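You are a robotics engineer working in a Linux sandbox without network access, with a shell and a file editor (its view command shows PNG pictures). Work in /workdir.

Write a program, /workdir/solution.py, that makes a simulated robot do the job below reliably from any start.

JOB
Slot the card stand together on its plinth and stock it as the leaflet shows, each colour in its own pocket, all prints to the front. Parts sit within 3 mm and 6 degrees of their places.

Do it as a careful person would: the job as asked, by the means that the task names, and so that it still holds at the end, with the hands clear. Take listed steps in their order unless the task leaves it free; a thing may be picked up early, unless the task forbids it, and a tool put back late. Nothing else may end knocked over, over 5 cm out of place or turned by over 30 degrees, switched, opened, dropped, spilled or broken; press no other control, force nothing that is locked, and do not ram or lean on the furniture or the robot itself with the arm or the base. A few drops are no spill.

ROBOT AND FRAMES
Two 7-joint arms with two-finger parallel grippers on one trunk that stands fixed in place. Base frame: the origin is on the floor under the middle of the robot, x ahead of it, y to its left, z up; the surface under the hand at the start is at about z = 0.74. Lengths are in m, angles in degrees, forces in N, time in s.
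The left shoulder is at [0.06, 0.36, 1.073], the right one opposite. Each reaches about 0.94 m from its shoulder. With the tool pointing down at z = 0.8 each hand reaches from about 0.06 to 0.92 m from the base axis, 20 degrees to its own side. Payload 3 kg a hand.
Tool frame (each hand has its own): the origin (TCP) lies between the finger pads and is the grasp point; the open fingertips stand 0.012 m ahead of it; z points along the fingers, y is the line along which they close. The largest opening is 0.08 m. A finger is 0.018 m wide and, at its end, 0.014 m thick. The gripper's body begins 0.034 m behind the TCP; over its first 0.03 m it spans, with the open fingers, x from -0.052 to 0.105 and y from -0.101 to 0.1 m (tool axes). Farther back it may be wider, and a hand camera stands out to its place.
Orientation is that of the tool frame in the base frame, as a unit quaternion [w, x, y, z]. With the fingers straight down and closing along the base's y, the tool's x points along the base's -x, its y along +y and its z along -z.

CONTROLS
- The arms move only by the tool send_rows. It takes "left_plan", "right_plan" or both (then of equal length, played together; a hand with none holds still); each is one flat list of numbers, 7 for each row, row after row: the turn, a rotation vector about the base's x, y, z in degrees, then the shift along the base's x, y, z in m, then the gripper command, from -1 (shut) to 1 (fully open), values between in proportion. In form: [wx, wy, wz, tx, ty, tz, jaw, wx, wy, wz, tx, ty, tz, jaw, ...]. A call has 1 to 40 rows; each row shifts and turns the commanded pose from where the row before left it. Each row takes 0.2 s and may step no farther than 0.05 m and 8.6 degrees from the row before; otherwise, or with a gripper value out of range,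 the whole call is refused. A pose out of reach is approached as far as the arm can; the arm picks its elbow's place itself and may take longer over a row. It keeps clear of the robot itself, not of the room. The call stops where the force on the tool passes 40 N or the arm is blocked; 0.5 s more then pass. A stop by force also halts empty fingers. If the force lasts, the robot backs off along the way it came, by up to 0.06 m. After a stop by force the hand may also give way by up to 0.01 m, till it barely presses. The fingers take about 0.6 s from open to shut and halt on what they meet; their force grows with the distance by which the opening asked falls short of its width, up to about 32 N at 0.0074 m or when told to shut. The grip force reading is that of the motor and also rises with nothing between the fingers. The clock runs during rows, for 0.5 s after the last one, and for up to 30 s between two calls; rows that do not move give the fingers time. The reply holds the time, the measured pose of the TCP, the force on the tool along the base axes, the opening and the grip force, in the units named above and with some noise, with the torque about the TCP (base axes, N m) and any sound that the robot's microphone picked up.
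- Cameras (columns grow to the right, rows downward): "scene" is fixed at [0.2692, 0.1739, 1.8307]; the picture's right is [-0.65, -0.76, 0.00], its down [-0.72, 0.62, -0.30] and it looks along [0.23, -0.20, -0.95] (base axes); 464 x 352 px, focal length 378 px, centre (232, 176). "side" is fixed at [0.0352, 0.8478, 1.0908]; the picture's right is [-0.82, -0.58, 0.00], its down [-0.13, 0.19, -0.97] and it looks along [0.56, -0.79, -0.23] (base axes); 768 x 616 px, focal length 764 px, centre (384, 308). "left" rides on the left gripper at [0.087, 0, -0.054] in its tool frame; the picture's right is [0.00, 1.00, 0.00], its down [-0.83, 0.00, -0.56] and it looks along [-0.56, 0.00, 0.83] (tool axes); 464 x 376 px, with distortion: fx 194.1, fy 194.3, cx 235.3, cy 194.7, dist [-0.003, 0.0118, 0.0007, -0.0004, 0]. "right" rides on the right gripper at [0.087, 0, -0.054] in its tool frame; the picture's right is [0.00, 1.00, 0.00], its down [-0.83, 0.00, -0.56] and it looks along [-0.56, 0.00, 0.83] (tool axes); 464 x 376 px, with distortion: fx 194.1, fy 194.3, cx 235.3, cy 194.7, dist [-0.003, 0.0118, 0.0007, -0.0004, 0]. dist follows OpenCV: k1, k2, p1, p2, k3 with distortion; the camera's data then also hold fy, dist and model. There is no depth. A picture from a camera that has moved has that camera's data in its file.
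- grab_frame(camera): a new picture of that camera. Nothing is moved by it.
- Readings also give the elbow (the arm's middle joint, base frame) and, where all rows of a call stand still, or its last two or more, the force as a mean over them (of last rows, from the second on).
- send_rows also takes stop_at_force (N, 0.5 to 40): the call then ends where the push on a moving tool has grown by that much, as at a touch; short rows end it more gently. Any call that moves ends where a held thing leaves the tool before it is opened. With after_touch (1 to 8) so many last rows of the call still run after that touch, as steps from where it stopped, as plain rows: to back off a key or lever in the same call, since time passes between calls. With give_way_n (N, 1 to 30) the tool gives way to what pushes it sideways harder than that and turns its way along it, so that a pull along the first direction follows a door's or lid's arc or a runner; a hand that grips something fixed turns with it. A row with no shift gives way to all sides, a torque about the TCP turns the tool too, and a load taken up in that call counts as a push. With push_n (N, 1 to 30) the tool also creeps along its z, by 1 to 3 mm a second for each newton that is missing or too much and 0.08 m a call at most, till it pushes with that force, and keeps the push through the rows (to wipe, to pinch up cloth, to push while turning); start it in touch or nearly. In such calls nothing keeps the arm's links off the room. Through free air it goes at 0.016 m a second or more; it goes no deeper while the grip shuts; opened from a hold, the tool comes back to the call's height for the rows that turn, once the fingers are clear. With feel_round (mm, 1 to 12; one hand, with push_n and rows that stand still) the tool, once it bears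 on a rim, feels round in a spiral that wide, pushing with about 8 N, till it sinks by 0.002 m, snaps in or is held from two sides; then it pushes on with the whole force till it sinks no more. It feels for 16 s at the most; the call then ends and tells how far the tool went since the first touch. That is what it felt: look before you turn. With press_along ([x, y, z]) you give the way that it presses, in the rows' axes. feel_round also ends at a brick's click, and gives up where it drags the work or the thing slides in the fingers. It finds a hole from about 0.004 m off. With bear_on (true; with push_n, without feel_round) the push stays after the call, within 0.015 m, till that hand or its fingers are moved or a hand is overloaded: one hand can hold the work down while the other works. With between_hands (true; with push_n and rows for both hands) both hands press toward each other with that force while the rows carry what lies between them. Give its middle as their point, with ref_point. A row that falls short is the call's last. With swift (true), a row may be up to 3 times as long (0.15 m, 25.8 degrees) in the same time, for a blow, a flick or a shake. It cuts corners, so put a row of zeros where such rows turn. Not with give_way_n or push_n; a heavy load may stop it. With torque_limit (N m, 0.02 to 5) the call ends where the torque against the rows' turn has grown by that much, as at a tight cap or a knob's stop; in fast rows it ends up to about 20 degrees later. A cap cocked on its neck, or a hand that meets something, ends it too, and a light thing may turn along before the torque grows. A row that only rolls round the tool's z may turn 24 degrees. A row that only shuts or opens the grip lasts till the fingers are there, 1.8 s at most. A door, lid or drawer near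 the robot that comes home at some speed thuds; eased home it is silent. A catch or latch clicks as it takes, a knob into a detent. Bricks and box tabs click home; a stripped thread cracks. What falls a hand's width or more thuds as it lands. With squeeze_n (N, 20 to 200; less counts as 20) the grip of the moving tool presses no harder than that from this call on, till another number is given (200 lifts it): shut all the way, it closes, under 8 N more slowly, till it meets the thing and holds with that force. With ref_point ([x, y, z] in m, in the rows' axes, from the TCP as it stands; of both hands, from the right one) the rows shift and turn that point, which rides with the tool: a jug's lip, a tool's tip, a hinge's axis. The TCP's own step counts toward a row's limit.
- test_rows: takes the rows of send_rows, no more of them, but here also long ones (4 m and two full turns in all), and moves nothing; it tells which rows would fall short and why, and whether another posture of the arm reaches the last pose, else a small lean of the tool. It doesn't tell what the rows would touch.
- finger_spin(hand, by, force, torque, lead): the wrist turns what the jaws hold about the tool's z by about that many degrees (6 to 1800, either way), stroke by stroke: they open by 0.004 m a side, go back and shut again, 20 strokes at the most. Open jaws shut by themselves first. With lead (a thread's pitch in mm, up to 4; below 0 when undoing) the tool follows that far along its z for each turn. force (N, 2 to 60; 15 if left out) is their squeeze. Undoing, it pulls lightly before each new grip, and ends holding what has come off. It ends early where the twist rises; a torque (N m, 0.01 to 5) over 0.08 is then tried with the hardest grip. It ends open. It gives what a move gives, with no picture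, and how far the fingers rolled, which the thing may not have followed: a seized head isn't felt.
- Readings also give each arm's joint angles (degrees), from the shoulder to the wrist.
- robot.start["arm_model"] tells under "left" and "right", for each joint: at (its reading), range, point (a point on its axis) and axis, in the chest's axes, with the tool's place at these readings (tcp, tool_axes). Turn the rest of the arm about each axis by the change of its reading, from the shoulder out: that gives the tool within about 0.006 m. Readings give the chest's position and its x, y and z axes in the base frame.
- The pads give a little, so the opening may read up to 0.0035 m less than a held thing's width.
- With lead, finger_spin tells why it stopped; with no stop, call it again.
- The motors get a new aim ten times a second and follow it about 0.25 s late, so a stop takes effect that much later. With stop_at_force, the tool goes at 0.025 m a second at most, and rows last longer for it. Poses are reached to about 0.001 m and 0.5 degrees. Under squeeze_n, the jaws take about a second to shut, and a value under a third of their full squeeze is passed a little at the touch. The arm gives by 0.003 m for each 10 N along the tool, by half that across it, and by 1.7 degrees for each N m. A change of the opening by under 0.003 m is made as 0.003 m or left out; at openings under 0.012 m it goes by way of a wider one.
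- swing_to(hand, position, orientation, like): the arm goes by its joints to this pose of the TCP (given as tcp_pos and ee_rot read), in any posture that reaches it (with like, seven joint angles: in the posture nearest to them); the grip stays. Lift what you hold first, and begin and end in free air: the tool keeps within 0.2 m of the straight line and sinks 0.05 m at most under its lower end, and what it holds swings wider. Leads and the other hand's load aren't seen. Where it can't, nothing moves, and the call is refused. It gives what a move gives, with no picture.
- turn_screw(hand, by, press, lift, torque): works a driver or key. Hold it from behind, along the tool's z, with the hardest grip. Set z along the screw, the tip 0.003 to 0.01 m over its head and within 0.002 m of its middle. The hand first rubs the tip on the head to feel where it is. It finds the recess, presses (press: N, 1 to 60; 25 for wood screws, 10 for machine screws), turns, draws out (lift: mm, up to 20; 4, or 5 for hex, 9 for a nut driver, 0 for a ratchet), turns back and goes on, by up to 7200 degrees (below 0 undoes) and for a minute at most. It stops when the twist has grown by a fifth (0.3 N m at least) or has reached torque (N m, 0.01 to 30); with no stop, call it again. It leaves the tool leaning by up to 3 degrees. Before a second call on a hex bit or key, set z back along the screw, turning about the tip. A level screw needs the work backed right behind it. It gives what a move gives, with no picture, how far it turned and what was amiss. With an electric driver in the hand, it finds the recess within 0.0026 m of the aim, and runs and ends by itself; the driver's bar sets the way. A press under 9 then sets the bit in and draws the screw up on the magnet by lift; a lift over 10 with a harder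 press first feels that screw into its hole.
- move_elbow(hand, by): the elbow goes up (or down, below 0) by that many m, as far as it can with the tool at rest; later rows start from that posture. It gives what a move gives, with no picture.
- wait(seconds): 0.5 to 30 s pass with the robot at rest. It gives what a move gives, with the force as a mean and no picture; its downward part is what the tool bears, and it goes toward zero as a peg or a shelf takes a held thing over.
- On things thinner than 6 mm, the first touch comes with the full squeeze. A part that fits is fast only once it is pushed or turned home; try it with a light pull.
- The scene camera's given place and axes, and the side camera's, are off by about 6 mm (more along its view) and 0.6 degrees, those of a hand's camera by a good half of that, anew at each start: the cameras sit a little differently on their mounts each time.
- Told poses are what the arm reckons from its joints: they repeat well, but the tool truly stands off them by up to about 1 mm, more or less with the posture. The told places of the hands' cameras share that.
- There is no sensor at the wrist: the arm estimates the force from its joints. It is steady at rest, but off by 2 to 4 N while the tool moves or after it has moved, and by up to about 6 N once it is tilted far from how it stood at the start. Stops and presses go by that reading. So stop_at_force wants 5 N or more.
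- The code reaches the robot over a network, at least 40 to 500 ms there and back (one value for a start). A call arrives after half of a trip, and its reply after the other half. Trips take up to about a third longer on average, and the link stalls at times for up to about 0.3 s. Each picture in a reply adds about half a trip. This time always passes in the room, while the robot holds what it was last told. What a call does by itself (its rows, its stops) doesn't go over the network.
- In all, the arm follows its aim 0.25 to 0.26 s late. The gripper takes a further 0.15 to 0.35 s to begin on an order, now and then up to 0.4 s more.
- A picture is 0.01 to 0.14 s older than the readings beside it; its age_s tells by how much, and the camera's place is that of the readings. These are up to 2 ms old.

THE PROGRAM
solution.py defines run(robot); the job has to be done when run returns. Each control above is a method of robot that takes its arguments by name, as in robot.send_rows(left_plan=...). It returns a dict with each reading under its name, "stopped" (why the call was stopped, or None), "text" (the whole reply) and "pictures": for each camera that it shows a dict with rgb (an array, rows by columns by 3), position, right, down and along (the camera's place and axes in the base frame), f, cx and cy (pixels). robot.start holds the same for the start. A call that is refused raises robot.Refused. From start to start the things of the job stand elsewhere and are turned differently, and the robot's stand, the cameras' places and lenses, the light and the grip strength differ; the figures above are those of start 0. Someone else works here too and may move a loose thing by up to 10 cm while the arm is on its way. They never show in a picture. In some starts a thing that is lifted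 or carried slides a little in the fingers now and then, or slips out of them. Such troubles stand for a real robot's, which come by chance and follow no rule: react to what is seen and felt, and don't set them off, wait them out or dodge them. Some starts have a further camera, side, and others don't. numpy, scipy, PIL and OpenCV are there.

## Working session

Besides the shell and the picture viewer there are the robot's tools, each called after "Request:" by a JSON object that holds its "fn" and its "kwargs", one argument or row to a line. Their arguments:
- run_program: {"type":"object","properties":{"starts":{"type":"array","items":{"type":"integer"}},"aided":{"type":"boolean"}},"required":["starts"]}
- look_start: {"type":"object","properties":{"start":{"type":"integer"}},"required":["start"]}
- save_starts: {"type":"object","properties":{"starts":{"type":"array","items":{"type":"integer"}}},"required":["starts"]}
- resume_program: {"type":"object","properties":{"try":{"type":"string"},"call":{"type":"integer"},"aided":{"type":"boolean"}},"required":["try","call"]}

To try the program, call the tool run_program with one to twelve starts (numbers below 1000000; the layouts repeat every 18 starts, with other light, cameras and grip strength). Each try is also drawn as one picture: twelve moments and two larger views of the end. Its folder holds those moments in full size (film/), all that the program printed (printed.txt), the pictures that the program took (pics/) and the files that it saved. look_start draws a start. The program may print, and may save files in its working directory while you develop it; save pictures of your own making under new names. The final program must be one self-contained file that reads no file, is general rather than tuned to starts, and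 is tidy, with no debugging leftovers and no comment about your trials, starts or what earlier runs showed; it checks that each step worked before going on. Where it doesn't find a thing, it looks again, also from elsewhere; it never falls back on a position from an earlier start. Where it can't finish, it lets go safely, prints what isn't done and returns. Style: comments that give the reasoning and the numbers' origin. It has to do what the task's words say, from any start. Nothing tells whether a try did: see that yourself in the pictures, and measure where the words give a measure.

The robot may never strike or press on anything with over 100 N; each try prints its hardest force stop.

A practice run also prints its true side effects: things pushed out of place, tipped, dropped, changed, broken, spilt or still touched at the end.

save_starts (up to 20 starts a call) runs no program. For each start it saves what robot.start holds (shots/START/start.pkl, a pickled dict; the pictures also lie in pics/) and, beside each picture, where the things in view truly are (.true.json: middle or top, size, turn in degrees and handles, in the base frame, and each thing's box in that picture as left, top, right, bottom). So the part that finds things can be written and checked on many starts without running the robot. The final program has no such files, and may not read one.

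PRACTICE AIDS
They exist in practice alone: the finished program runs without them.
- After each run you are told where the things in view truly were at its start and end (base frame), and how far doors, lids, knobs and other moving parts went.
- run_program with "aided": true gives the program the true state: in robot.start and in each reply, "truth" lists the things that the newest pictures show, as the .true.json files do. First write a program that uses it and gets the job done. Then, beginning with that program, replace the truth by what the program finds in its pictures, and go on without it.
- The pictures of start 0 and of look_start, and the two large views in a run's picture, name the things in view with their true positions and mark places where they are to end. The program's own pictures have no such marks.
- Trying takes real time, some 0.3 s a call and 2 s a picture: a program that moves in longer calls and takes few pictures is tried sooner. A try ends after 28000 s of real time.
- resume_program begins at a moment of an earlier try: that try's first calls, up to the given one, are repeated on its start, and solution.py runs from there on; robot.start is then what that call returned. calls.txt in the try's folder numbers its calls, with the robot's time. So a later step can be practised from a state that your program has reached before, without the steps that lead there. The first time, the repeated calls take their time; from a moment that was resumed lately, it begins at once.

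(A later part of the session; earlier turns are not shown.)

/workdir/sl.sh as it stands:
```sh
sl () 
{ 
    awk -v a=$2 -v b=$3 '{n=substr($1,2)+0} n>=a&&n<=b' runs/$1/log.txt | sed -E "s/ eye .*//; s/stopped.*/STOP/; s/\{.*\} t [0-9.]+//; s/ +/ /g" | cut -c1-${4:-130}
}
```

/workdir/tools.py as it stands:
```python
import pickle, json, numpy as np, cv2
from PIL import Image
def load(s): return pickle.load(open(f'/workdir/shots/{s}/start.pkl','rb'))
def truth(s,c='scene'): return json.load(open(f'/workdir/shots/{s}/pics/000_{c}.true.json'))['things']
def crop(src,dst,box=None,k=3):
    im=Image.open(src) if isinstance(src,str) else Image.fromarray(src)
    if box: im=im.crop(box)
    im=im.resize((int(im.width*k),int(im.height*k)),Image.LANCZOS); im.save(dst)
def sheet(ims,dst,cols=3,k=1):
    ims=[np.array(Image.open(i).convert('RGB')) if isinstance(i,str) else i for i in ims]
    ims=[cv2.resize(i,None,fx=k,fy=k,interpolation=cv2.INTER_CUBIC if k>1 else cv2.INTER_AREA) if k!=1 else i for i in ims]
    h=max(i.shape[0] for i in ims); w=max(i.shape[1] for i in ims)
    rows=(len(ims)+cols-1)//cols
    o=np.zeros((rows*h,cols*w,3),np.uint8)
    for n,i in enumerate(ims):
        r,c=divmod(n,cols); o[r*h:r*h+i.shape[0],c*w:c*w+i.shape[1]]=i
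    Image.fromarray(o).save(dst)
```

Request:
{"fn": "run_program", "kwargs": {
  "starts": [88,89,90,91,92,93,94,95]
}}

```text
start 88: the program ran to its end; ended at 1861 s after 1126 calls; force stops 0; side effects: none; picture: runs/053_start88/film.png
truly, at the start (base frame, m): card stand plinth middle [0.468, -0.022, 0.748], turned -87.0 degrees; price sign middle [0.31, 0.227, 0.77], turned -75.0 degrees; low cross board middle [0.353, 0.239, 0.777], turned -75.0 degrees; cross board middle [0.397, 0.25, 0.792], turned -75.0 degrees; cross board middle [0.44, 0.262, 0.792], turned -75.0 degrees; tall cross board middle [0.484, 0.273, 0.797], turned -75.0 degrees; stepped cheek middle [0.527, 0.285, 0.802], turned -75.0 degrees; stepped cheek middle [0.571, 0.296, 0.802], turned -75.0 degrees; pocket shelf middle [0.276, -0.261, 0.778], turned -106.0 degrees; pocket shelf middle [0.349, -0.305, 0.778], turned -92.0 degrees; pocket shelf middle [0.418, -0.359, 0.778], turned -88.0 degrees; note card pack middle [0.543, -0.391, 0.798], turned -30.0 degrees; note card pack middle [0.593, -0.31, 0.798], turned 3.0 degrees; note card pack middle [0.467, -0.457, 0.795], turned -102.0 degrees; note card pack middle [0.698, -0.323, 0.79], turned 22.0 degrees; note card pack middle [0.54, -0.221, 0.798], turned 142.0 degrees
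truly, at the end (base frame, m): card stand plinth middle [0.468, -0.022, 0.748], turned -87.0 degrees; price sign middle [0.31, 0.227, 0.77], turned -75.0 degrees; low cross board middle [0.353, 0.239, 0.777], turned -75.0 degrees; cross board middle [0.397, 0.25, 0.792], turned -75.0 degrees; cross board middle [0.44, 0.262, 0.792], turned -75.0 degrees; tall cross board middle [0.484, 0.273, 0.797], turned -75.0 degrees; stepped cheek middle [0.493, -0.076, 0.758], turned -14.0 degrees; stepped cheek middle [0.571, 0.296, 0.802], turned -75.0 degrees; pocket shelf middle [0.276, -0.261, 0.778], turned -106.0 degrees; pocket shelf middle [0.349, -0.305, 0.778], turned -92.0 degrees; pocket shelf middle [0.418, -0.359, 0.778], turned -88.0 degrees; note card pack middle [0.543, -0.391, 0.798], turned -30.0 degrees; note card pack middle [0.593, -0.31, 0.798], turned 3.0 degrees; note card pack middle [0.467, -0.457, 0.795], turned -102.0 degrees; note card pack middle [0.698, -0.323, 0.79], turned 22.0 degrees; note card pack middle [0.54, -0.221, 0.798], turned 142.0 degrees
Stopped, since the cheek 1 does not show clearly. Not done: price sign, board 1, board 2, board 3, board 4, cheek 1, cheek 2, shelf 1, shelf 2, shelf 3, pink pack, red pack, yellow pack, green pack, blue pack, purple pack.

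start 89: the program ran to its end; ended at 1943 s after 1295 calls; force stops 0; side effects: none; picture: runs/053_start89/film.png
truly, at the start (base frame, m): card stand plinth middle [0.469, -0.024, 0.748], turned -96.0 degrees; price sign middle [0.308, 0.271, 0.77], turned -89.0 degrees; low cross board middle [0.353, 0.272, 0.777], turned -89.0 degrees; cross board middle [0.398, 0.273, 0.792], turned -89.0 degrees; cross board middle [0.443, 0.274, 0.792], turned -89.0 degrees; tall cross board middle [0.488, 0.275, 0.797], turned -89.0 degrees; stepped cheek middle [0.533, 0.276, 0.802], turned -89.0 degrees; stepped cheek middle [0.578, 0.276, 0.802], turned -89.0 degrees; pocket shelf middle [0.295, -0.31, 0.778], turned -90.0 degrees; pocket shelf middle [0.354, -0.31, 0.778], turned -90.0 degrees; pocket shelf middle [0.413, -0.31, 0.778], turned -90.0 degrees; note card pack middle [0.616, -0.508, 0.752], turned 178.0 degrees; note card pack middle [0.712, -0.327, 0.79], turned 69.0 degrees; note card pack middle [0.472, -0.366, 0.798], turned -90.0 degrees; note card pack middle [0.634, -0.376, 0.795], turned 16.0 degrees; note card pack middle [0.528, -0.254, 0.798], turned -90.0 degrees
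truly, at the end (base frame, m): card stand plinth middle [0.469, -0.024, 0.748], turned -96.0 degrees; price sign middle [0.308, 0.271, 0.77], turned -89.0 degrees; low cross board middle [0.353, 0.272, 0.777], turned -89.0 degrees; cross board middle [0.765, 0.357, 0.742], turned -31.0 degrees; cross board middle [0.443, 0.274, 0.792], turned -89.0 degrees; tall cross board middle [0.488, 0.275, 0.797], turned -89.0 degrees; stepped cheek middle [0.441, -0.035, 0.758], turned -35.0 degrees; stepped cheek middle [0.578, 0.276, 0.802], turned -89.0 degrees; pocket shelf middle [0.295, -0.31, 0.778], turned -90.0 degrees; pocket shelf middle [0.354, -0.31, 0.778], turned -90.0 degrees; pocket shelf middle [0.413, -0.31, 0.778], turned -90.0 degrees; note card pack middle [0.616, -0.508, 0.752], turned 178.0 degrees; note card pack middle [0.712, -0.327, 0.79], turned 69.0 degrees; note card pack middle [0.472, -0.366, 0.798], turned -90.0 degrees; note card pack middle [0.634, -0.376, 0.795], turned 16.0 degrees; note card pack middle [0.528, -0.254, 0.798], turned -90.0 degrees
Stopped, since the cheek 1 is not to be found. Not done: price sign, board 1, board 2, board 3, board 4, cheek 1, cheek 2, shelf 1, shelf 2, shelf 3, pink pack, red pack, yellow pack, green pack, blue pack, purple pack.

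start 90: the program ran to its end; ended at 2136 s after 921 calls; force stops 7, the hardest at 106 N; side effects: none; picture: runs/053_start90/film.png
truly, at the start (base frame, m): card stand plinth middle [0.516, -0.044, 0.748], turned -94.0 degrees; price sign middle [0.38, 0.315, 0.77], turned -72.0 degrees; low cross board middle [0.423, 0.329, 0.777], turned -72.0 degrees; cross board middle [0.466, 0.342, 0.792], turned -72.0 degrees; cross board middle [0.509, 0.356, 0.792], turned -72.0 degrees; tall cross board middle [0.552, 0.37, 0.797], turned -72.0 degrees; stepped cheek middle [0.595, 0.384, 0.802], turned -72.0 degrees; stepped cheek middle [0.637, 0.398, 0.802], turned -72.0 degrees; pocket shelf middle [0.3, -0.325, 0.773], turned -87.0 degrees; pocket shelf middle [0.404, -0.31, 0.778], turned -90.0 degrees; pocket shelf middle [0.463, -0.31, 0.778], turned -90.0 degrees; note card pack middle [0.578, -0.366, 0.798], turned -90.0 degrees; note card pack middle [0.632, -0.24, 0.798], turned 72.0 degrees; note card pack middle [0.522, -0.366, 0.798], turned -90.0 degrees; note card pack middle [0.7, -0.311, 0.79], turned -121.0 degrees; note card pack middle [0.578, -0.254, 0.798], turned -90.0 degrees
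truly, at the end (base frame, m): card stand plinth middle [0.517, -0.043, 0.748], turned -94.0 degrees; price sign middle [0.38, -0.476, 0.742], turned -150.0 degrees; low cross board middle [0.474, -0.04, 0.787], turned 86.0 degrees; cross board middle [0.51, -0.043, 0.802], turned -94.0 degrees; cross board middle [0.545, -0.045, 0.832], turned -94.0 degrees; tall cross board middle [0.581, -0.048, 0.867], turned -94.0 degrees; stepped cheek middle [0.523, -0.114, 0.799], turned -4.0 degrees; stepped cheek middle [0.532, 0.026, 0.799], turned -4.0 degrees; pocket shelf middle [0.491, -0.042, 0.812], turned 87.0 degrees; pocket shelf middle [0.563, -0.046, 0.872], turned 86.0 degrees; pocket shelf middle [0.528, -0.044, 0.842], turned -94.0 degrees; note card pack middle [0.579, -0.366, 0.798], turned -92.0 degrees; note card pack middle [0.636, -0.243, 0.798], turned 70.0 degrees; note card pack middle [0.522, -0.365, 0.798], turned -92.0 degrees; note card pack middle [0.7, -0.311, 0.79], turned -121.0 degrees; note card pack middle [0.582, -0.255, 0.798], turned -91.0 degrees
Stopped, since there is no way to grasp the price sign. Not done: price sign, pink pack, red pack, yellow pack, green pack, blue pack, purple pack.

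start 91: the program ran to its end; ended at 887 s after 408 calls; force stops 0; side effects: none; picture: runs/053_start91/film.png
truly, at the start (base frame, m): card stand plinth middle [0.528, -0.066, 0.748], turned -90.0 degrees; price sign middle [0.383, 0.251, 0.77], turned -96.0 degrees; low cross board middle [0.428, 0.246, 0.777], turned -96.0 degrees; cross board middle [0.473, 0.241, 0.792], turned -96.0 degrees; cross board middle [0.518, 0.236, 0.792], turned -96.0 degrees; tall cross board middle [0.562, 0.231, 0.797], turned -96.0 degrees; stepped cheek middle [0.607, 0.226, 0.802], turned -96.0 degrees; stepped cheek middle [0.652, 0.221, 0.802], turned -96.0 degrees; pocket shelf middle [0.345, -0.36, 0.778], turned -90.0 degrees; pocket shelf middle [0.404, -0.36, 0.778], turned -90.0 degrees; pocket shelf middle [0.463, -0.36, 0.778], turned -90.0 degrees; note card pack middle [0.624, -0.543, 0.752], turned -2.0 degrees; note card pack middle [0.701, -0.405, 0.79], turned 46.0 degrees; note card pack middle [0.525, -0.472, 0.798], turned 75.0 degrees; note card pack middle [0.791, -0.304, 0.79], turned 0.0 degrees; note card pack middle [0.578, -0.304, 0.798], turned -90.0 degrees
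truly, at the end (base frame, m): card stand plinth middle [0.528, -0.066, 0.748], turned -90.0 degrees; price sign middle [0.384, 0.251, 0.77], turned -96.0 degrees; low cross board middle [0.484, -0.066, 0.787], turned -90.0 degrees; cross board middle [0.484, 0.141, 0.792], turned -97.0 degrees; cross board middle [0.52, 0.236, 0.792], turned -96.0 degrees; tall cross board middle [0.56, 0.231, 0.798], turned -96.0 degrees; stepped cheek middle [0.538, -0.136, 0.799], turned 0.0 degrees; stepped cheek middle [0.539, 0.004, 0.799], turned 0.0 degrees; pocket shelf middle [0.345, -0.36, 0.778], turned -90.0 degrees; pocket shelf middle [0.404, -0.36, 0.778], turned -90.0 degrees; pocket shelf middle [0.463, -0.36, 0.778], turned -90.0 degrees; note card pack middle [0.624, -0.543, 0.752], turned -2.0 degrees; note card pack middle [0.701, -0.405, 0.79], turned 46.0 degrees; note card pack middle [0.525, -0.472, 0.798], turned 75.0 degrees; note card pack middle [0.791, -0.304, 0.79], turned 0.0 degrees; note card pack middle [0.578, -0.304, 0.798], turned -90.0 degrees
Stopped, since the board 2 has been moved. Not done: price sign, board 2, board 3, board 4, shelf 1, shelf 2, shelf 3, pink pack, red pack, yellow pack, green pack, blue pack, purple pack.

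start 92: the program ran to its end; ended at 1085 s after 543 calls; force stops 1, the hardest at 40 N; side effects: none; picture: runs/053_start92/film.png
truly, at the start (base frame, m): card stand plinth middle [0.618, -0.04, 0.748], turned -95.0 degrees; price sign middle [0.48, 0.283, 0.77], turned -70.0 degrees; low cross board middle [0.522, 0.298, 0.777], turned -70.0 degrees; cross board middle [0.564, 0.314, 0.792], turned -70.0 degrees; cross board middle [0.607, 0.329, 0.792], turned -70.0 degrees; tall cross board middle [0.649, 0.344, 0.797], turned -70.0 degrees; stepped cheek middle [0.691, 0.359, 0.802], turned -70.0 degrees; stepped cheek middle [0.734, 0.374, 0.802], turned -70.0 degrees; pocket shelf middle [0.455, -0.375, 0.778], turned -86.0 degrees; pocket shelf middle [0.504, -0.31, 0.778], turned -90.0 degrees; pocket shelf middle [0.572, -0.337, 0.778], turned -94.0 degrees; note card pack middle [0.796, -0.441, 0.79], turned -54.0 degrees; note card pack middle [0.804, -0.347, 0.79], turned 29.0 degrees; note card pack middle [0.622, -0.366, 0.798], turned -90.0 degrees; note card pack middle [0.813, -0.219, 0.768], turned 50.0 degrees; note card pack middle [0.678, -0.254, 0.798], turned -90.0 degrees
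truly, at the end (base frame, m): card stand plinth middle [0.617, -0.04, 0.748], turned -96.0 degrees; price sign middle [0.309, 0.352, 0.77], turned -104.0 degrees; low cross board middle [0.353, 0.342, 0.777], turned -103.0 degrees; cross board middle [0.397, 0.331, 0.792], turned -104.0 degrees; cross board middle [0.44, 0.322, 0.792], turned -104.0 degrees; tall cross board middle [0.487, 0.333, 0.798], turned -103.0 degrees; stepped cheek middle [0.621, -0.109, 0.8], turned -6.0 degrees; stepped cheek middle [0.49, 0.235, 0.761], turned 19.0 degrees; pocket shelf middle [0.455, -0.375, 0.778], turned -86.0 degrees; pocket shelf middle [0.504, -0.31, 0.778], turned -90.0 degrees; pocket shelf middle [0.572, -0.337, 0.778], turned -94.0 degrees; note card pack middle [0.796, -0.441, 0.79], turned -54.0 degrees; note card pack middle [0.804, -0.347, 0.79], turned 29.0 degrees; note card pack middle [0.622, -0.366, 0.798], turned -90.0 degrees; note card pack middle [0.813, -0.219, 0.768], turned 50.0 degrees; note card pack middle [0.678, -0.254, 0.798], turned -90.0 degrees
Stopped, since the fingers met something at the cheek 2. Not done: price sign, board 1, board 2, board 3, board 4, cheek 2, shelf 1, shelf 2, shelf 3, pink pack, red pack, yellow pack, green pack, blue pack, purple pack.

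start 93: the program ran to its end; ended at 1050 s after 563 calls; force stops 0; side effects: none; picture: runs/053_start93/film.png
truly, at the start (base frame, m): card stand plinth middle [0.464, -0.015, 0.748], turned -95.0 degrees; price sign middle [0.314, 0.242, 0.77], turned -82.0 degrees; low cross board middle [0.359, 0.248, 0.777], turned -82.0 degrees; cross board middle [0.403, 0.255, 0.792], turned -82.0 degrees; cross board middle [0.448, 0.262, 0.792], turned -82.0 degrees; tall cross board middle [0.492, 0.268, 0.797], turned -82.0 degrees; stepped cheek middle [0.537, 0.275, 0.802], turned -82.0 degrees; stepped cheek middle [0.581, 0.282, 0.802], turned -82.0 degrees; pocket shelf middle [0.295, -0.31, 0.778], turned -90.0 degrees; pocket shelf middle [0.354, -0.31, 0.778], turned -90.0 degrees; pocket shelf middle [0.413, -0.31, 0.778], turned -90.0 degrees; note card pack middle [0.537, -0.418, 0.798], turned 167.0 degrees; note card pack middle [0.533, -0.144, 0.766], turned 51.0 degrees; note card pack middle [0.472, -0.366, 0.798], turned -90.0 degrees; note card pack middle [0.654, -0.356, 0.79], turned -17.0 degrees; note card pack middle [0.528, -0.254, 0.798], turned -90.0 degrees
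truly, at the end (base frame, m): card stand plinth middle [0.471, -0.029, 0.748], turned -96.0 degrees; price sign middle [0.313, 0.241, 0.77], turned -81.0 degrees; low cross board middle [0.428, -0.024, 0.787], turned -96.0 degrees; cross board middle [0.463, -0.027, 0.802], turned -96.0 degrees; cross board middle [0.499, -0.029, 0.832], turned -95.0 degrees; tall cross board middle [0.597, -0.053, 0.769], turned -58.0 degrees; stepped cheek middle [0.475, -0.096, 0.799], turned -6.0 degrees; stepped cheek middle [0.488, 0.043, 0.799], turned -6.0 degrees; pocket shelf middle [0.295, -0.31, 0.778], turned -90.0 degrees; pocket shelf middle [0.354, -0.31, 0.778], turned -90.0 degrees; pocket shelf middle [0.413, -0.31, 0.778], turned -90.0 degrees; note card pack middle [0.537, -0.418, 0.798], turned 167.0 degrees; note card pack middle [0.68, -0.513, 0.79], turned -29.0 degrees; note card pack middle [0.472, -0.366, 0.798], turned -90.0 degrees; note card pack middle [0.654, -0.356, 0.79], turned -17.0 degrees; note card pack middle [0.528, -0.254, 0.798], turned -90.0 degrees
Stopped, since there is no way to grasp the board 4. Not done: price sign, board 4, shelf 1, shelf 2, shelf 3, pink pack, red pack, yellow pack, green pack, blue pack, purple pack.

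start 94: the program ran to its end; ended at 1418 s after 669 calls; force stops 0; side effects: none; picture: runs/053_start94/film.png
truly, at the start (base frame, m): card stand plinth middle [0.472, -0.012, 0.748], turned -88.0 degrees; price sign middle [0.31, 0.23, 0.77], turned -78.0 degrees; low cross board middle [0.354, 0.239, 0.777], turned -78.0 degrees; cross board middle [0.398, 0.248, 0.792], turned -78.0 degrees; cross board middle [0.442, 0.258, 0.792], turned -78.0 degrees; tall cross board middle [0.486, 0.267, 0.797], turned -78.0 degrees; stepped cheek middle [0.53, 0.276, 0.802], turned -78.0 degrees; stepped cheek middle [0.574, 0.285, 0.802], turned -78.0 degrees; pocket shelf middle [0.293, -0.37, 0.778], turned 79.0 degrees; pocket shelf middle [0.359, -0.321, 0.778], turned -90.0 degrees; pocket shelf middle [0.418, -0.322, 0.778], turned -90.0 degrees; note card pack middle [0.615, -0.512, 0.752], turned -136.0 degrees; note card pack middle [0.678, -0.275, 0.752], turned 70.0 degrees; note card pack middle [0.476, -0.378, 0.798], turned -90.0 degrees; note card pack middle [0.675, -0.382, 0.752], turned 69.0 degrees; note card pack middle [0.53, -0.204, 0.798], turned 104.0 degrees
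truly, at the end (base frame, m): card stand plinth middle [0.47, -0.013, 0.748], turned -88.0 degrees; price sign middle [0.397, -0.015, 0.767], turned -88.0 degrees; low cross board middle [0.428, -0.014, 0.787], turned -88.0 degrees; cross board middle [0.464, -0.013, 0.802], turned -88.0 degrees; cross board middle [0.5, -0.012, 0.832], turned -88.0 degrees; tall cross board middle [0.536, -0.011, 0.867], turned -88.0 degrees; stepped cheek middle [0.484, -0.082, 0.799], turned 2.0 degrees; stepped cheek middle [0.48, 0.058, 0.799], turned 2.0 degrees; pocket shelf middle [0.446, -0.013, 0.812], turned -88.0 degrees; pocket shelf middle [0.481, -0.012, 0.842], turned 92.0 degrees; pocket shelf middle [0.517, -0.011, 0.872], turned -88.0 degrees; note card pack middle [0.615, -0.512, 0.752], turned -136.0 degrees; note card pack middle [0.678, -0.275, 0.752], turned 70.0 degrees; note card pack middle [0.476, -0.378, 0.798], turned -90.0 degrees; note card pack middle [0.675, -0.382, 0.752], turned 69.0 degrees; note card pack middle [0.53, -0.204, 0.798], turned 104.0 degrees
Stopped, since the test is over. Not done: pink pack, red pack, yellow pack, green pack, blue pack, purple pack.

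start 95: the program ran to its end; ended at 1132 s after 637 calls; force stops 0; side effects: none; picture: runs/053_start95/film.png
truly, at the start (base frame, m): card stand plinth middle [0.457, -0.013, 0.748], turned -92.0 degrees; price sign middle [0.316, 0.361, 0.77], turned -100.0 degrees; low cross board middle [0.36, 0.353, 0.777], turned -100.0 degrees; cross board middle [0.404, 0.346, 0.792], turned -100.0 degrees; cross board middle [0.449, 0.338, 0.792], turned -100.0 degrees; tall cross board middle [0.493, 0.33, 0.797], turned -100.0 degrees; stepped cheek middle [0.537, 0.322, 0.802], turned -100.0 degrees; stepped cheek middle [0.582, 0.314, 0.802], turned -100.0 degrees; pocket shelf middle [0.295, -0.26, 0.778], turned -90.0 degrees; pocket shelf middle [0.354, -0.26, 0.778], turned -90.0 degrees; pocket shelf middle [0.413, -0.26, 0.778], turned -90.0 degrees; note card pack middle [0.543, -0.445, 0.752], turned -151.0 degrees; note card pack middle [0.568, -0.195, 0.798], turned 90.0 degrees; note card pack middle [0.395, -0.415, 0.79], turned 42.0 degrees; note card pack middle [0.652, -0.329, 0.79], turned 127.0 degrees; note card pack middle [0.528, -0.204, 0.798], turned -90.0 degrees
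truly, at the end (base frame, m): card stand plinth middle [0.458, -0.014, 0.748], turned -91.0 degrees; price sign middle [0.573, 0.396, 0.75], turned 49.0 degrees; low cross board middle [0.415, -0.013, 0.787], turned -92.0 degrees; cross board middle [0.451, -0.014, 0.802], turned -92.0 degrees; cross board middle [0.487, -0.014, 0.832], turned -92.0 degrees; tall cross board middle [0.523, -0.015, 0.867], turned -91.0 degrees; stepped cheek middle [0.468, -0.084, 0.799], turned -2.0 degrees; stepped cheek middle [0.471, 0.056, 0.799], turned -1.0 degrees; pocket shelf middle [0.505, -0.015, 0.872], turned -91.0 degrees; pocket shelf middle [0.47, -0.014, 0.842], turned 88.0 degrees; pocket shelf middle [0.434, -0.013, 0.812], turned -92.0 degrees; note card pack middle [0.543, -0.445, 0.752], turned -151.0 degrees; note card pack middle [0.568, -0.195, 0.798], turned 90.0 degrees; note card pack middle [0.395, -0.415, 0.79], turned 42.0 degrees; note card pack middle [0.652, -0.329, 0.79], turned 127.0 degrees; note card pack middle [0.528, -0.204, 0.798], turned -90.0 degrees
Stopped, since the fingers met something at the price sign. Not done: price sign, pink pack, red pack, yellow pack, green pack, blue pack, purple pack.
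```

```bash
cd /workdir && cat > ev.sh <<'EOF'
# ev.sh RUN [from] [to] [width]: events
awk -v a=${2:-0} -v b=${3:-99999} '{n=substr($1,2)+0} /^\[/&&n>=a&&n<=b' runs/$1*/log.txt | grep -E "FORCED|TROUBLE|SETDOWN| pick |DRAG|HANDOVER|FIND|TAPS|NOWATCH|SEARCH base|RIVAL" | sed -E 's/ +/ /g; s/\(array\(//; s/\), array\(/ /; s/\)\)//; s/ dir .*lean/ lean/; s/TROUBLE in/!!/; s/([0-9]{3})\.[0-9]*/\1/g; s/\[ /[/g' | cut -c1-${4:-100}
EOF
bash ev.sh 053_start90
```

```text
[57] FIND pink pack True [577, -366 , 797] [0., -0., 1.]
[57] FIND red pack True [700, -310, 790] [-0. , 0.01, 1. ]
[57] FIND yellow pack True [632, -239, 798] [0. , -0.01, 1. ]
[57] FIND green pack True [578, -253, 798 ] [0.01, 0.01, 1. ]
[57] FIND blue pack True [522, -366, 797] [-0. , 0.02, 1. ]
[57] FIND purple pack True [522, -253, 798] [-0. , 0.02, 1. ]
[57] FIND shelf 1 True [463, -309, 778 ] [-0. , 0.02, 1. ]
[57] FIND shelf 2 True [404, -309, 778] [0. , 0.01, 1. ]
[57] FIND shelf 3 True [299, -325, 773] [0.01, 0.3 , 0.96]
[65] pick cheek 1 left cost 0.9 w 5 open 15 at [0. 36. 85.3] lean [-0. 0. -1.]
[73] FORCED drop cheek 1 0.0 [0.61 0.35 0.96]
[75] !! insert : the held thing left the tool
[85] FIND cheek 1 True [591, 369, 785] [-0.74, -0. , 0.67]
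[89] pick cheek 1 left cost 5.5 w 47 open 65 at [-14.5 44.45 80. ] lean [-0.07 -0.02 -1. ]
[123] pick cheek 2 left cost 0.6 w 5 open 23 at [0. 36. 85.3] lean [-0. -0. -1.]
[131] FORCED drop cheek 2 0.29 [0.62 0.27 0.96]
[133] !! insert : the held thing left the tool
[143] FIND cheek 2 True [584, 294, 796] [-0.49, -0. , 0.87]
[147] pick cheek 2 left cost 2.9 w 5 open 23 at [0. 36. 90.3] lean [0.36 0.4 -0.84]
[180] pick board 1 left cost 2.2 w 5 open 15 at [0. 0. 59.] lean [-0. -0. -1.]
[190] FORCED drop board 1 0.2 [0.43 0.25 0.94]
[192] !! insert : the held thing left the tool
[201] FIND board 1 True [448 , 249 , 762] [-0.16, -0.98, 0.1 ]
[205] pick board 1 left cost 6.8 w 58 open 76 at [86. -11.5 29. ] lean [-0.05 0.17 -0.98]
[215] HANDOVER board 1 [0.54 0.08 1.02] [0. -0.77 0.64]
[248] TAPS board 1 8.9
[257] pick board 2 left cost 1.0 w 5 open 23 at [0. 0. 77.] lean [-0. 0. -1.]
[293] pick board 3 left cost 1.0 w 5 open 15 at [0. 0. 77.] lean [-0. -0. -1.]
[323] pick board 4 left cost 0.7 w 5 open 23 at [0. 0. 88.1] lean [0. -0. -1.]
[349] TAPS board 4 11.2
[364] pick shelf 2 right cost 1.6 w 5 open 23 at [0. 0. 48.] lean [-0.2 0. -0.98]
[403] pick shelf 1 right cost 2.3 w 5 open 23 at [0. 0. 58.] lean [0.2 -0. -0.98]
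[439] pick shelf 3 left cost 4.6 w 5 open 23 at [0. 0. 48.] lean [-0.23 -0.01 -0.97]
[474] pick price sign right cost 3.5 w 70 open 80 at [0. 0. 34.] lean [0.54 0.18 -0.82]
[482] FORCED drop price sign 0.05 [0.38 0.3 0.88]
[484] !! insert : the held thing left the tool
[497] FIND price sign True [387 , 416, 749] [0.03, 1. , -0.02]
[501] pick price sign left cost 8.9 w 70 open 80 at [0. 11.5 22. ] lean [-0. 0. -1.]
[506] !! pick : stopped in row 15 (left hand): the force on the tool passed its limit at 40 N (the r
[512] pick price sign left cost 9.4 w 70 open 80 at [0. 14.39 28. ] lean [0.48 -0.15 -0.87]
[522] SETDOWN price sign [0.38 -0.31 0.75] [0. 1. 0.]
[542] DRAG price sign right [6.95 -39.39 0. ]
[547] !! drag : stopped in row 12 (right hand): the force on the tool passed its limit at 40 N (the 
[555] DRAG price sign right [6.95 -39.39 0. ]
[577] FIND price sign True [384, -310, 749] [-0.02, 1. , 0. ]
[583] pick price sign right cost 8.0 w 70 open 80 at [0. 14.39 28. ] lean [-0.03 0.5 -0.87]
[593] SETDOWN price sign [0.38 -0.31 0.75] [0. 1. 0.]
[613] DRAG price sign right [6.95 -39.39 0. ]
[627] pick price sign right cost 7.5 w 70 open 80 at [0. 14.39 28. ] lean [-0.03 0.5 -0.87]
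[637] SETDOWN price sign [0.41 -0.49 0.74] [0. 0. 1.]
[657] DRAG price sign right [-10. 17.32 0. ]
[666] !! next_move : there is no way to grasp the price sign
[678] FIND price sign True [396, -489, 747] [-0.02, -0.99, -0.16]
[686] DRAG price sign right [6.95 39.39 0. ]
[691] !! drag : stopped in row 13 (right hand): the force on the tool passed its limit at 43 N (the 
[698] DRAG price sign right [-20. 34.64 0. ]
[704] !! drag : stopped in row 7 (right hand): the force on the tool passed its limit at 50 N (the r
[718] FIND price sign True [404, -475, 746] [0.01, -0.99, 0.14]
[722] DRAG price sign right [-10. 17.32 0. ]
[729] !! drag : stopped in row 4 (right hand): the force on the tool passed its limit at 40 N (the r
[736] DRAG price sign right [-10. 17.32 0. ]
[744] !! next_move : there is no way to grasp the price sign
[754] DRAG price sign right [10. 17.32 0. ]
[761] !! drag : stopped in row 5 (right hand): the force on the tool passed its limit at 106 N (the 
[777] FIND price sign True [421 , -455, 745 ] [0. , -0.98, -0.22]
[783] DRAG price sign right [-18.79 6.84 0. ]
[792] !! next_move : there is no way to grasp the price sign
[802] DRAG price sign right [-20. 0. 0.]
[809] !! drag : stopped in row 2 (right hand): the force on the tool passed its limit at 40 N (the r
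[816] DRAG price sign right [-20. 0. 0.]
[823] !! next_move : there is no way to grasp the price sign
[835] DRAG price sign right [-15.32 12.86 0. ]
[843] !! next_move : there is no way to grasp the price sign
[852] pick price sign right cost 6.2 w 70 open 80 at [0. 14.39 28. ] lean [-0. 0.5 -0.87]
[861] SETDOWN price sign [0.41 -0.49 0.74] [0. 0. 1.]
[890] FIND price sign True [399, -476 , 743] [0.01, -1. , -0.03]
[894] DRAG price sign right [-20. 0. 0.]
[901] !! next_move : there is no way to grasp the price sign
[908] !! next_move : there is no way to grasp the price sign
[908] !! next_move : there is no way to grasp the price sign
[912] !! next_move : there is no way to grasp the price sign
[912] !! next_move : there is no way to grasp the price sign
[916] !! next_move : there is no way to grasp the price sign
[916] !! next_move : there is no way to grasp the price sign
[920] !! next_move : there is no way to grasp the price sign
```

```bash
cd /workdir && for s in 88 89; do echo == $s; bash ev.sh 053_start$s 65 | head -34; done
```

```text
== 88
[71] FORCED drop cheek 1 0.81 [0.52 -0.03 0.93]
[73] !! insert : the held thing left the tool
[84] FIND cheek 1 False 
[90] FIND cheek 1 False 
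[116] FIND cheek 1 False 
[144] FIND cheek 1 True [895, 600, 793] [0.35, 0.03, 0.94]
[158] FIND cheek 1 False 
[165] FIND cheek 1 False 
[194] FIND cheek 1 False 
[222] FIND cheek 1 False 
[222] !! search : the cheek 1 is not to be found
[228] FIND cheek 1 False 
[235] FIND cheek 1 False 
[264] FIND cheek 1 False 
[292] FIND cheek 1 False 
[292] !! search : the cheek 1 is not to be found
[298] FIND cheek 1 False 
[305] FIND cheek 1 False 
[334] FIND cheek 1 False 
[362] FIND cheek 1 True [514, -57.41, 754] [-0.99, 0.05, -0.15]
[377] FIND cheek 1 False 
[383] FIND cheek 1 False 
[409] FIND cheek 1 True [513, -58.13, 755 ] [-0.99, 0.07, -0.15]
[423] FIND cheek 1 False 
[429] FIND cheek 1 False 
[455] FIND cheek 1 True [507, -12.66, 769] [-0.93, 0. , 0.36]
[469] FIND cheek 1 False 
[475] FIND cheek 1 False 
[501] FIND cheek 1 True [505 , -15.4 , 772] [-0.86, -0.01, 0.5 ]
[501] !! inspect : the cheek 1 does not show clearly
[515] FIND cheek 1 False 
[521] FIND cheek 1 False 
[547] FIND cheek 1 True [510, -58.99, 752] [-0.98, 0.05, -0.21]
[560] FIND cheek 1 True [511, -5.61, 758] [-1. , -0.01, 0.01]
== 89
[70] FORCED drop cheek 1 0.72 [0.52 -0.01 0.93]
[72] !! insert : the held thing left the tool
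[83] FIND cheek 1 False 
[89] FIND cheek 1 False 
[115] FIND cheek 1 False 
[143] FIND cheek 1 True [852, 653 , 814] [0.48, -0.17, 0.86]
[154] FIND cheek 1 False 
[160] FIND cheek 1 False 
[188] FIND cheek 1 False 
[216] FIND cheek 1 True [398, 282, 815] [-0.05, -0.13, 0.99]
[229] FIND cheek 1 False 
[236] FIND cheek 1 False 
[264] FIND cheek 1 False 
[292] FIND cheek 1 True [773, 707, 816] [0.17, -0.18, 0.97]
[302] FIND cheek 1 False 
[308] FIND cheek 1 False 
[336] FIND cheek 1 False 
[364] FIND cheek 1 True [762 , 711, 824] [0.19, -0.3 , 0.94]
[364] !! inspect : the cheek 1 does not show clearly
[374] FIND cheek 1 False 
[380] FIND cheek 1 False 
[408] FIND cheek 1 False 
[436] FIND cheek 1 False 
[436] !! search : the cheek 1 is not to be found
[442] FIND cheek 1 False 
[448] FIND cheek 1 False 
[476] FIND cheek 1 False 
[504] FIND cheek 1 True [396 , 300, 817] [-0.03, -0.04, 1. ]
[506] pick board 2 left cost 4.0 w 5 open 23 at [-60. 0. 77.] lean [-0. -0. -1.]
[514] SETDOWN board 2 [0.74 0.32 0.74] [0. 0. 1.]
[534] FIND cheek 1 False 
[541] FIND cheek 1 False 
[569] FIND cheek 1 False 
[597] FIND cheek 1 True [765, 699, 817] [0.05, -0.12, 0.99]
```

```bash
cd /workdir && for s in 91 92; do echo == $s; bash ev.sh 053_start$s 66 | head -44; done
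```

```text
== 91
[68] pick cheek 1 left cost 0.9 w 5 open 15 at [0. 36. 85.3] lean [-0. 0. -1.]
[76] FORCED drop cheek 1 0.24 [0.6 0.11 0.96]
[78] !! insert : the held thing left the tool
[87] FIND cheek 1 True [564, 139, 793] [-0.59, -0. , 0.81]
[91] pick cheek 1 left cost 2.0 w 5 open 23 at [0. 36. 90.3] lean [0.58 0.08 -0.81]
[120] pick cheek 2 left cost 0.6 w 5 open 23 at [0. 36. 85.3] lean [-0. -0. -1.]
[130] FORCED drop cheek 2 0.74 [0.59 0.05 0.93]
[132] !! insert : the held thing left the tool
[143] FIND cheek 2 True [497, 54.54, 754] [-0.97, -0.01, 0.24]
[153] pick cheek 2 left cost 5.6 w 47 open 65 at [-14.35 44.45 80. ] lean [0.05 0.52 -0.85]
[186] pick board 1 left cost 2.0 w 5 open 15 at [0. 0. 59.] lean [-0. 0. -1.]
[212] TAPS board 1 11.0
[225] pick board 2 left cost 0.9 w 5 open 23 at [0. 0. 77.] lean [-0. 0. -1.]
[235] FORCED drop board 2 0.19 [0.48 0.18 0.95]
[237] !! insert : the held thing left the tool
[248] FIND board 2 True [483, 140, 792] [0.15, 0.52, 0.84]
[253] pick board 2 left cost 7.5 w 27 open 61 at [-89.2 11.5 2.5] lean [0.83 -0. -0.55]
[257] !! pick : the board 2 has been moved
[267] FIND board 2 True [483, 140, 793] [0.15, 0.52, 0.84]
[272] pick board 2 left cost 7.6 w 27 open 61 at [-89.2 11.5 2.5] lean [0.86 0. -0.51]
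[279] !! pick : the fingers missed the board 2
[299] FIND board 2 True [485, 140, 792] [0.14, 0.56, 0.81]
[306] pick board 2 right cost 7.9 w 27 open 61 at [-89.2 11.5 2.5] lean [0.86 -0.02 -0.51]
[309] !! pick : the board 2 has been moved
[323] FIND board 2 True [485, 141, 792] [0.15, 0.56, 0.82]
[330] pick board 2 right cost 7.9 w 27 open 61 at [-89.2 11.5 2.5] lean [0.86 -0.02 -0.52]
[333] !! pick : the board 2 has been moved
[347] FIND board 2 True [485, 140, 792] [0.15, 0.56, 0.81]
[354] pick board 2 right cost 7.9 w 27 open 61 at [-89.2 11.5 2.5] lean [0.86 -0.02 -0.52]
[357] !! pick : the board 2 has been moved
[371] FIND board 2 True [485, 140, 792] [0.14, 0.56, 0.81]
[378] pick board 2 right cost 7.9 w 27 open 61 at [-89.2 11.5 2.5] lean [0.86 -0.02 -0.52]
[381] !! pick : the board 2 has been moved
[395] FIND board 2 True [485, 140, 792] [0.15, 0.56, 0.81]
[402] pick board 2 right cost 7.9 w 27 open 61 at [-89.2 11.5 2.5] lean [0.86 -0.02 -0.52]
[405] !! pick : the board 2 has been moved
== 92
[72] FORCED drop cheek 1 0.39 [0.69 0.16 0.96]
[74] !! insert : the held thing left the tool
[85] FIND cheek 1 True [690, 217, 750 ] [1. , -0.07, 0.05]
[89] DRAG cheek 1 left [-50. -86.6 0. ]
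[110] FIND cheek 1 True [659, 152, 743] [1. , 0.02, -0.04]
[114] pick cheek 1 left cost 6.6 w 47 open 65 at [14.39 44.45 80. ] lean [-0.42 -0.27 -0.87]
[123] SETDOWN cheek 1 [0.66 0.47 0.75] [0.16 0. 0.99]
[141] pick cheek 1 left cost 1.1 w 5 open 23 at [0. 36. 90.3] lean [-0.06 0.16 -0.99]
[167] TAPS cheek 1 12.3
[176] pick cheek 2 left cost 0.6 w 5 open 23 at [0. 36. 85.3] lean [-0. -0. -1.]
[186] FORCED drop cheek 2 0.69 [0.69 0.12 0.95]
[188] !! insert : the held thing left the tool
[197] FIND cheek 2 True [685, 181 , 743] [1., 0., 0.]
[201] pick cheek 2 left cost 7.1 w 47 open 65 at [11.5 44.45 80. ] lean [0. 0. -1.]
[211] SETDOWN cheek 2 [0.76 0.2 0.74] [1. 0. 0.]
[229] pick cheek 2 right cost 6.7 w 47 open 65 at [14.5 44.45 80. ] lean [0. 0.62 -0.79]
[237] SETDOWN cheek 2 [0.5 0.18 0.75] [0.16 -0. 0.99]
[245] RIVAL cheek 2 [-5.09 -0.06 0.91 -0.01 4.38 0.81]
[262] FIND cheek 2 True [483, 210 , 778] [0.77, 0.04, 0.63]
[272] FIND cheek 2 True [492, 194, 790] [0.44, -0. , 0.9 ]
[276] pick cheek 2 left cost 2.3 w 5 open 23 at [0. 36. 90.3] lean [0.14 -0.41 -0.9 ]
[281] !! pick : the fingers met something at the cheek 2
[298] FIND cheek 2 True [510, 185, 749] [0.99, 0. , 0.11]
[304] !! next_move : there is no way to grasp the cheek 2
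[304] !! next_move : there is no way to grasp the cheek 2
[310] !! next_move : there is no way to grasp the cheek 2
[310] !! next_move : there is no way to grasp the cheek 2
[320] !! next_move : there is no way to grasp the cheek 2
[320] !! next_move : there is no way to grasp the cheek 2
[323] !! inspect : stopped in row 1 (left hand): the force on the tool passed its limit at 40 N (the
[323] !! next_move : there is no way to grasp the cheek 2
[340] FIND cheek 2 True [454, 148 , 749] [1. , 0.01, 0.09]
[350] pick cheek 2 right cost 5.5 w 37 open 55 at [11.5 -30. 18.65] lean [0. -0. -1.]
[357] !! pick : the fingers missed the cheek 2
[373] FIND cheek 2 True [455, 130, 748] [1. , 0. , 0.09]
[380] pick cheek 2 right cost 5.6 w 47 open 65 at [11.5 44.45 80. ] lean [0.01 0.04 -1. ]
[388] SETDOWN cheek 2 [0.51 -0.55 0.74] [1. 0. 0.]
[405] pick cheek 2 right cost 6.6 w 47 open 65 at [14.5 44.45 80. ] lean [-0.53 -0.31 -0.79]
[415] SETDOWN cheek 2 [0.5 0.18 0.75] [0.16 -0. 0.99]
[439] FIND cheek 2 True [486, 226, 762] [0.98, 0.12, 0.17]
[443] pick cheek 2 right cost 5.9 w 37 open 55 at [11.5 -30. 18.65] lean [0. 0. -1.]
[447] !! pick : the cheek 2 has been moved
[462] FIND cheek 2 True [471, 230, 762] [0.98, 0.13, 0.14]
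[477] FIND cheek 2 True [472, 230, 763] [0.98, 0.12, 0.18]
```

```bash
cd /workdir && for s in 93 94 95; do echo == $s; bash ev.sh 053_start$s 66 | grep -v "pick.* w 5 " | head -32; done
```

```text
== 93
[75] FIND pink pack True [536, -418, 797] [-0., -0., 1.]
[75] FIND red pack True [653, -356, 790] [-0., 0., 1.]
[75] FIND yellow pack True [532, -144, 765] [-0.09, -0.99, -0.06]
[75] FIND green pack True [527, -254, 798] [0., 0., 1.]
[75] FIND blue pack True [471, -366, 797] [0. , 0.01, 1. ]
[75] FIND purple pack True [472, -254, 797] [0. , 0.01, 1. ]
[75] FIND shelf 1 True [353, -310 , 777] [0., 0., 1.]
[75] FIND shelf 2 True [412, -310, 777] [-0., -0., 1.]
[75] FIND shelf 3 True [294, -310, 778] [0. , -0.02, 1. ]
[86] pick yellow pack right cost 5.2 w 76 open 80 at [0. -5. 25.] lean [0.56 -0.37 -0.74]
[98] SETDOWN yellow pack [0.68 -0.51 0.79] [0. 0. 1.]
[102] RIVAL yellow pack [-0.87 3.27 3.95 -0.66 0.47 0.01]
[119] FORCED drop cheek 1 0.44 [0.53 0.09 0.94]
[121] !! insert : the held thing left the tool
[131] FIND cheek 1 True [477, 129 , 784] [-0.75, -0.1 , 0.65]
[139] pick cheek 1 right cost 4.7 w 47 open 65 at [-14.35 44.45 80. ] lean [0.02 0.13 -0.99]
[151] NOWATCHER
[174] FORCED drop cheek 2 0.7 [0.54 0.11 0.97]
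[176] !! insert : the held thing left the tool
[186] FIND cheek 2 False 
[192] FIND cheek 2 True [584, 17.71, 754] [-0.99, -0.07, -0.12]
[196] pick cheek 2 left cost 6.0 w 67 open 80 at [-11.5 2. 33.65] lean [-0.15 0.02 -0.99]
[204] SETDOWN cheek 2 [0.64 0.43 0.74] [-1. 0. 0.]
[226] pick cheek 2 left cost 6.5 w 47 open 65 at [-14.35 44.45 80. ] lean [0. -0.71 -0.71]
[324] SEARCH base rack
[348] FIND board 3 True [444, 261, 792] [0. , 0.05, 1. ]
[394] FORCED drop board 4 0.77 [0.52 0.05 1.01]
[396] !! insert : the held thing left the tool
[406] FIND board 4 True [508, 12.54, 865 ] [0.48, -0.69, 0.54]
[422] FIND board 4 False 
[430] FIND board 4 False 
[456] FIND board 4 False 
== 94
[69] FORCED drop cheek 1 0.82 [0.52 -0.02 0.94]
[71] !! insert : the held thing left the tool
[82] FIND cheek 1 True [432, 58.99, 758] [1., 0., 0.]
[87] pick cheek 1 right cost 6.8 w 47 open 65 at [11.5 44.45 80. ] lean [-0. -0. -1.]
[95] SETDOWN cheek 1 [0.85 -0.55 0.74] [1. 0. 0.]
[98] NOWATCHER
[108] pick cheek 1 right cost 6.4 w 47 open 65 at [14.39 44.45 80. ] lean [0.43 -0.25 -0.87]
[116] SETDOWN cheek 1 [0.32 0.12 0.75] [0.15 -0. 0.99]
[172] FORCED drop cheek 2 0.05 [0.58 0.24 0.97]
[174] !! insert : the held thing left the tool
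[187] FIND cheek 2 True [529, 283 , 792] [-0.85, 0. , 0.53]
[191] pick cheek 2 left cost 5.1 w 47 open 65 at [-14.39 44.45 80. ] lean [-0.04 -0.01 -1. ]
[200] SETDOWN cheek 2 [0.57 0.17 0.75] [-0.15 0. 0.99]
[203] NOWATCHER
[204] RIVAL cheek 2 [0.56 0.23 6.3 0.44 -0.04 0.23]
[263] RIVAL board 1 [0.18 -0.12 -4.16 0.02 -0.29 0.1 ]
[285] FORCED drop board 2 0.17 [0.41 0.2 0.94]
[287] !! insert : the held thing left the tool
[299] FIND board 2 True [400, 193, 764] [0.22, -0.98, -0.02]
[309] SETDOWN board 3 [0.68 0.48 0.74] [0. 0. 1.]
[326] SETDOWN board 4 [0.65 0.14 0.74] [0. 0. 1.]
[338] pick board 2 left cost 6.8 w 27 open 61 at [-89.2 11.5 2.5] lean [-0.04 0.21 -0.98]
[346] HANDOVER board 2 [0.55 0.09 1.01] [0. 0.77 0.64]
[355] RIVAL board 2 [-0.85 -6.35 -13.77 6.46 11.46 -4.15]
[557] pick price sign right cost 2.9 w 70 open 80 at [0. 0. 34.] lean [0.56 0.12 -0.82]
[565] FORCED drop price sign 0.77 [0.38 0.04 0.88]
[567] !! insert : the held thing left the tool
[578] FIND price sign True [330, 33.6 , 742] [-0.01, 1. , 0.02]
[582] DRAG price sign right [-30. 51.96 0. ]
[596] pick price sign right cost 7.5 w 70 open 80 at [0. -14.39 28. ] lean [-0.16 -0.47 -0.87]
[608] SETDOWN price sign [0.34 -0.29 0.75] [0. -1. 0.]
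[630] pick price sign right cost 7.9 w 70 open 80 at [0. -14.39 28. ] lean [-0.25 -0.43 -0.87]
== 95
[67] !! insert : the held thing left the tool
[78] FIND cheek 1 True [454, 150, 747] [0.98, 0.1 , -0.15]
[86] pick cheek 1 left cost 6.8 w 47 open 57 at [14.39 44.45 80. ] lean [0.24 0.29 -0.93]
[94] SETDOWN cheek 1 [0.59 0.47 0.74] [1. 0. 0.]
[115] pick cheek 1 left cost 6.5 w 47 open 65 at [14.5 44.45 80. ] lean [-0. -0.62 -0.79]
[124] SETDOWN cheek 1 [0.57 0.43 0.75] [0.16 0. 0.99]
[181] FORCED drop cheek 2 0.58 [0.53 0.15 0.95]
[183] !! insert : the held thing left the tool
[194] FIND cheek 2 True [460, 150, 757 ] [-0.99, -0.02, 0.13]
[198] pick cheek 2 left cost 6.4 w 47 open 65 at [-14.35 44.45 80. ] lean [0.54 0.46 -0.71]
[242] FORCED drop board 1 0.45 [0.38 0.19 0.92]
[244] !! insert : the held thing left the tool
[256] FIND board 1 True [377, 185 , 779] [0.04, -0.35, 0.94]
[503] pick price sign left cost 2.1 w 70 open 80 at [0. 0. 34.] lean [-0.42 0.08 -0.91]
[510] SETDOWN price sign [0.76 0.41 0.74] [0. 0. 1.]
[511] FORCED drop price sign 0.61 [0.59 0.39 0.86]
[513] !! set_down : the held thing left the tool
[522] FIND price sign True [570, 386 , 759] [0.24, -0.96, -0.11]
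[526] pick price sign left cost 6.9 w 70 open 80 at [0. 14.39 28. ] lean [-0.37 0.33 -0.87]
[528] !! pick : the price sign has been moved
[532] pick price sign left cost 7.9 w 70 open 80 at [0. 14.39 28. ] lean [-0.38 0.33 -0.87]
[534] !! pick : the price sign has been moved
[545] FIND price sign True [569, 388, 759] [-0.24, -0.97, -0.02]
[549] DRAG price sign left [20. 34.64 0. ]
[568] FIND price sign True [574, 396, 749] [-0.07, 1. , 0.04]
[572] pick price sign left cost 8.0 w 70 open 80 at [0. 14.39 28. ] lean [-0.37 0.33 -0.87]
[577] !! pick : the fingers met something at the price sign
[583] pick price sign left cost 11.9 w 70 open 80 at [0. 14.39 28. ] lean [-0.37 0.33 -0.87]
[588] !! pick : the fingers met something at the price sign
[594] pick price sign left cost 15.8 w 70 open 80 at [0. 14.39 28. ] lean [-0.37 0.33 -0.87]
[599] !! pick : the fingers met something at the price sign
[605] pick price sign left cost 19.5 w 70 open 80 at [0. 14.39 28. ] lean [-0.37 0.33 -0.87]
```

```bash
cd /workdir && . ./sl.sh; sl 053_start90 542 548 150 | grep -v fit; echo; sl 053_start90 754 762 150 | grep -v fit; sl 053_start90 501 507 150 | grep -v fit; grep -h "passed its limit" runs/053_start90/log.txt | grep TROUBLE | head -1; cat vo.py offd.py
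```

```text
[542] darkness 1.0
[542] contrast 0.15
[542] contrast 0.01
[542] contrast 0.15
[542] contrast 0.01
[542] DRAG price sign right [ 6.95 -39.39 0. ]
[543] swing r 0 t 1058.4 [ 379.3 -275.7 822.4] F [-1.2, 0.4, 0.7] gap 79.7 stops so far:1, the hardest at 40 N
[545] send_ r 1 t 1060.7 [ 379.3 -275.4 822.4] F [-1.0, 0.2, 0.9] gap 0.0 stops so far:1, the hardest at 40 N
[546] send_ r 2 t 1061.9 [ 379. -275.4 787.4] F [-0.5, 0.7, 1.5] gap 0.0 stops so far:1, the hardest at 40 N
[547] send_ r 14 [ 379.5 -275. 767.3] F [-0.6, -0.1, 0.2] gap 7.8 STOP
[547] TROUBLE in drag : STOP
[547] RECOVER
[548] send_ r 1 t 1066.4 [ 379.4 -275.1 767.3] F [-0.8, -0.1, 0.3] gap 18.0 stops so far:2, the hardest at 40 N

[754] darkness 1.0
[754] contrast 0.15
[754] contrast 0.01
[754] contrast 0.15
[754] contrast 0.0
[754] DRAG price sign right [10. 17.32 0. ]
[755] swing r 0 t 1539.3 [ 396. -459.1 877.4] F [0.9, -1.1, 1.3] gap 80.1 stops so far:5, the hardest at 50 N
[756] send_ r 2 t 1540.7 [ 396.6 -459.4 822.3] F [-1.4, -1.0, 0.2] gap 80.1 stops so far:5, the hardest at 50 N
[758] send_ r 1 t 1543.0 [ 396.6 -459.4 822.4] F [-1.2, -1.0, 0.0] gap 0.0 stops so far:5, the hardest at 50 N
[759] send_ r 2 t 1544.2 [ 396.8 -459.2 787.3] F [-1.1, -0.3, 0.7] gap 0.0 stops so far:5, the hardest at 50 N
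[760] send_ r 14 [ 396.3 -459. 764.7] F [-1.5, -0.1, 1.7] gap 0.0 STOP
[761] send_ r 6 t 1549.5 [ 400.7 -452.6 767.9] F [-6.3, 3.4, 0.6] gap 10.0 STOP
[761] TROUBLE in drag : STOP
[761] RECOVER
[762] send_ r 1 t 1550.8 [ 400.7 -451.8 762.3] F [-0.8, 0.0, 3.6] gap 20.1 stops so far:6, the hardest at 106 N
[501] darkness 1.0
[501] contrast 0.15
[501] contrast 0.01
[501] contrast 0.15
[501] contrast 0.01
[501] pick price sign left cost 8.9 w 70 open 80 at [ 0. 11.5 22. ] dir [-0. -1. -0.] lean [-0. 0. -1.]
[502] swing l 0 t 966.1 [387.6 415.2 817.6] F [-0.8, -1.5, 2.1] gap 80.1 
[504] send_ l 1 t 967.8 [387.7 415.1 817.6] F [-0.8, -1.6, 2.1] gap 80.1 
[505] send_ l 1 t 968.8 [387.7 415.1 802.6] F [0.8, -1.2, 2.0] gap 80.1 
[506] send_ l 15 [387.7 415.1 760.8] F [0.6, -1.6, 2.4] gap 80.1 STOP
[506] TROUBLE in pick : STOP
[506] RECOVER
[507] send_ l 1 t 973.9 [388. 415.4 760. ] F [0.1, -1.9, 2.4] gap 80.1 stops so far:1, the hardest at 40 N
[506] TROUBLE in pick : stopped in row 15 (left hand): the force on the tool passed its limit at 40 N (the readings are from after the stop)
# vo.py run:call[:k] ... -> crops round the snapshot's part in all its views, with overlay
from offd import *
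import glob,sys
L.note=lambda *a:None
rows=[]
for a in sys.argv[1:]:
    run,call,*k=a.split(':'); k=int(k[0]) if k else 3
    f=sorted(glob.glob(f'runs/{run}/s{int(call):04d}_[mi]_*.pkl'))[0]; J,V=unsnap(f); S=J.scene
    t=[x for x in S.things if tag(x)==f.split('_')[-1][:-4]][0]; ims=[]
    for v in V[:2]:
        c=((v.project(put(t.T,t.shape.middle))+.5)*k).astype(int)
        im=np.pad(ov(v,[t],k,S.known()),((300,300),(300,300),(0,0))); c=np.clip(c,0,np.array(v.size)*k); ims.append(im[c[1]+150:c[1]+450,c[0]+100:c[0]+500])
    rows.append(np.hstack(ims+[0*ims[0]]*(2-len(ims))))
cv2.imwrite('v/a.png',np.vstack(rows)[...,::-1])
import libdev as L
from libdev import *
from tools import *
import glob
def pic(run,n):
    f=sorted(glob.glob(f'/workdir/runs/{run}/pics/{n:03d}_*.json'))[0]; p=json.load(open(f)); p['rgb']=np.array(Image.open(f[:-4]+'png').convert('RGB')); p['hand']=f.split('_')[-1][:-5]; return p
```

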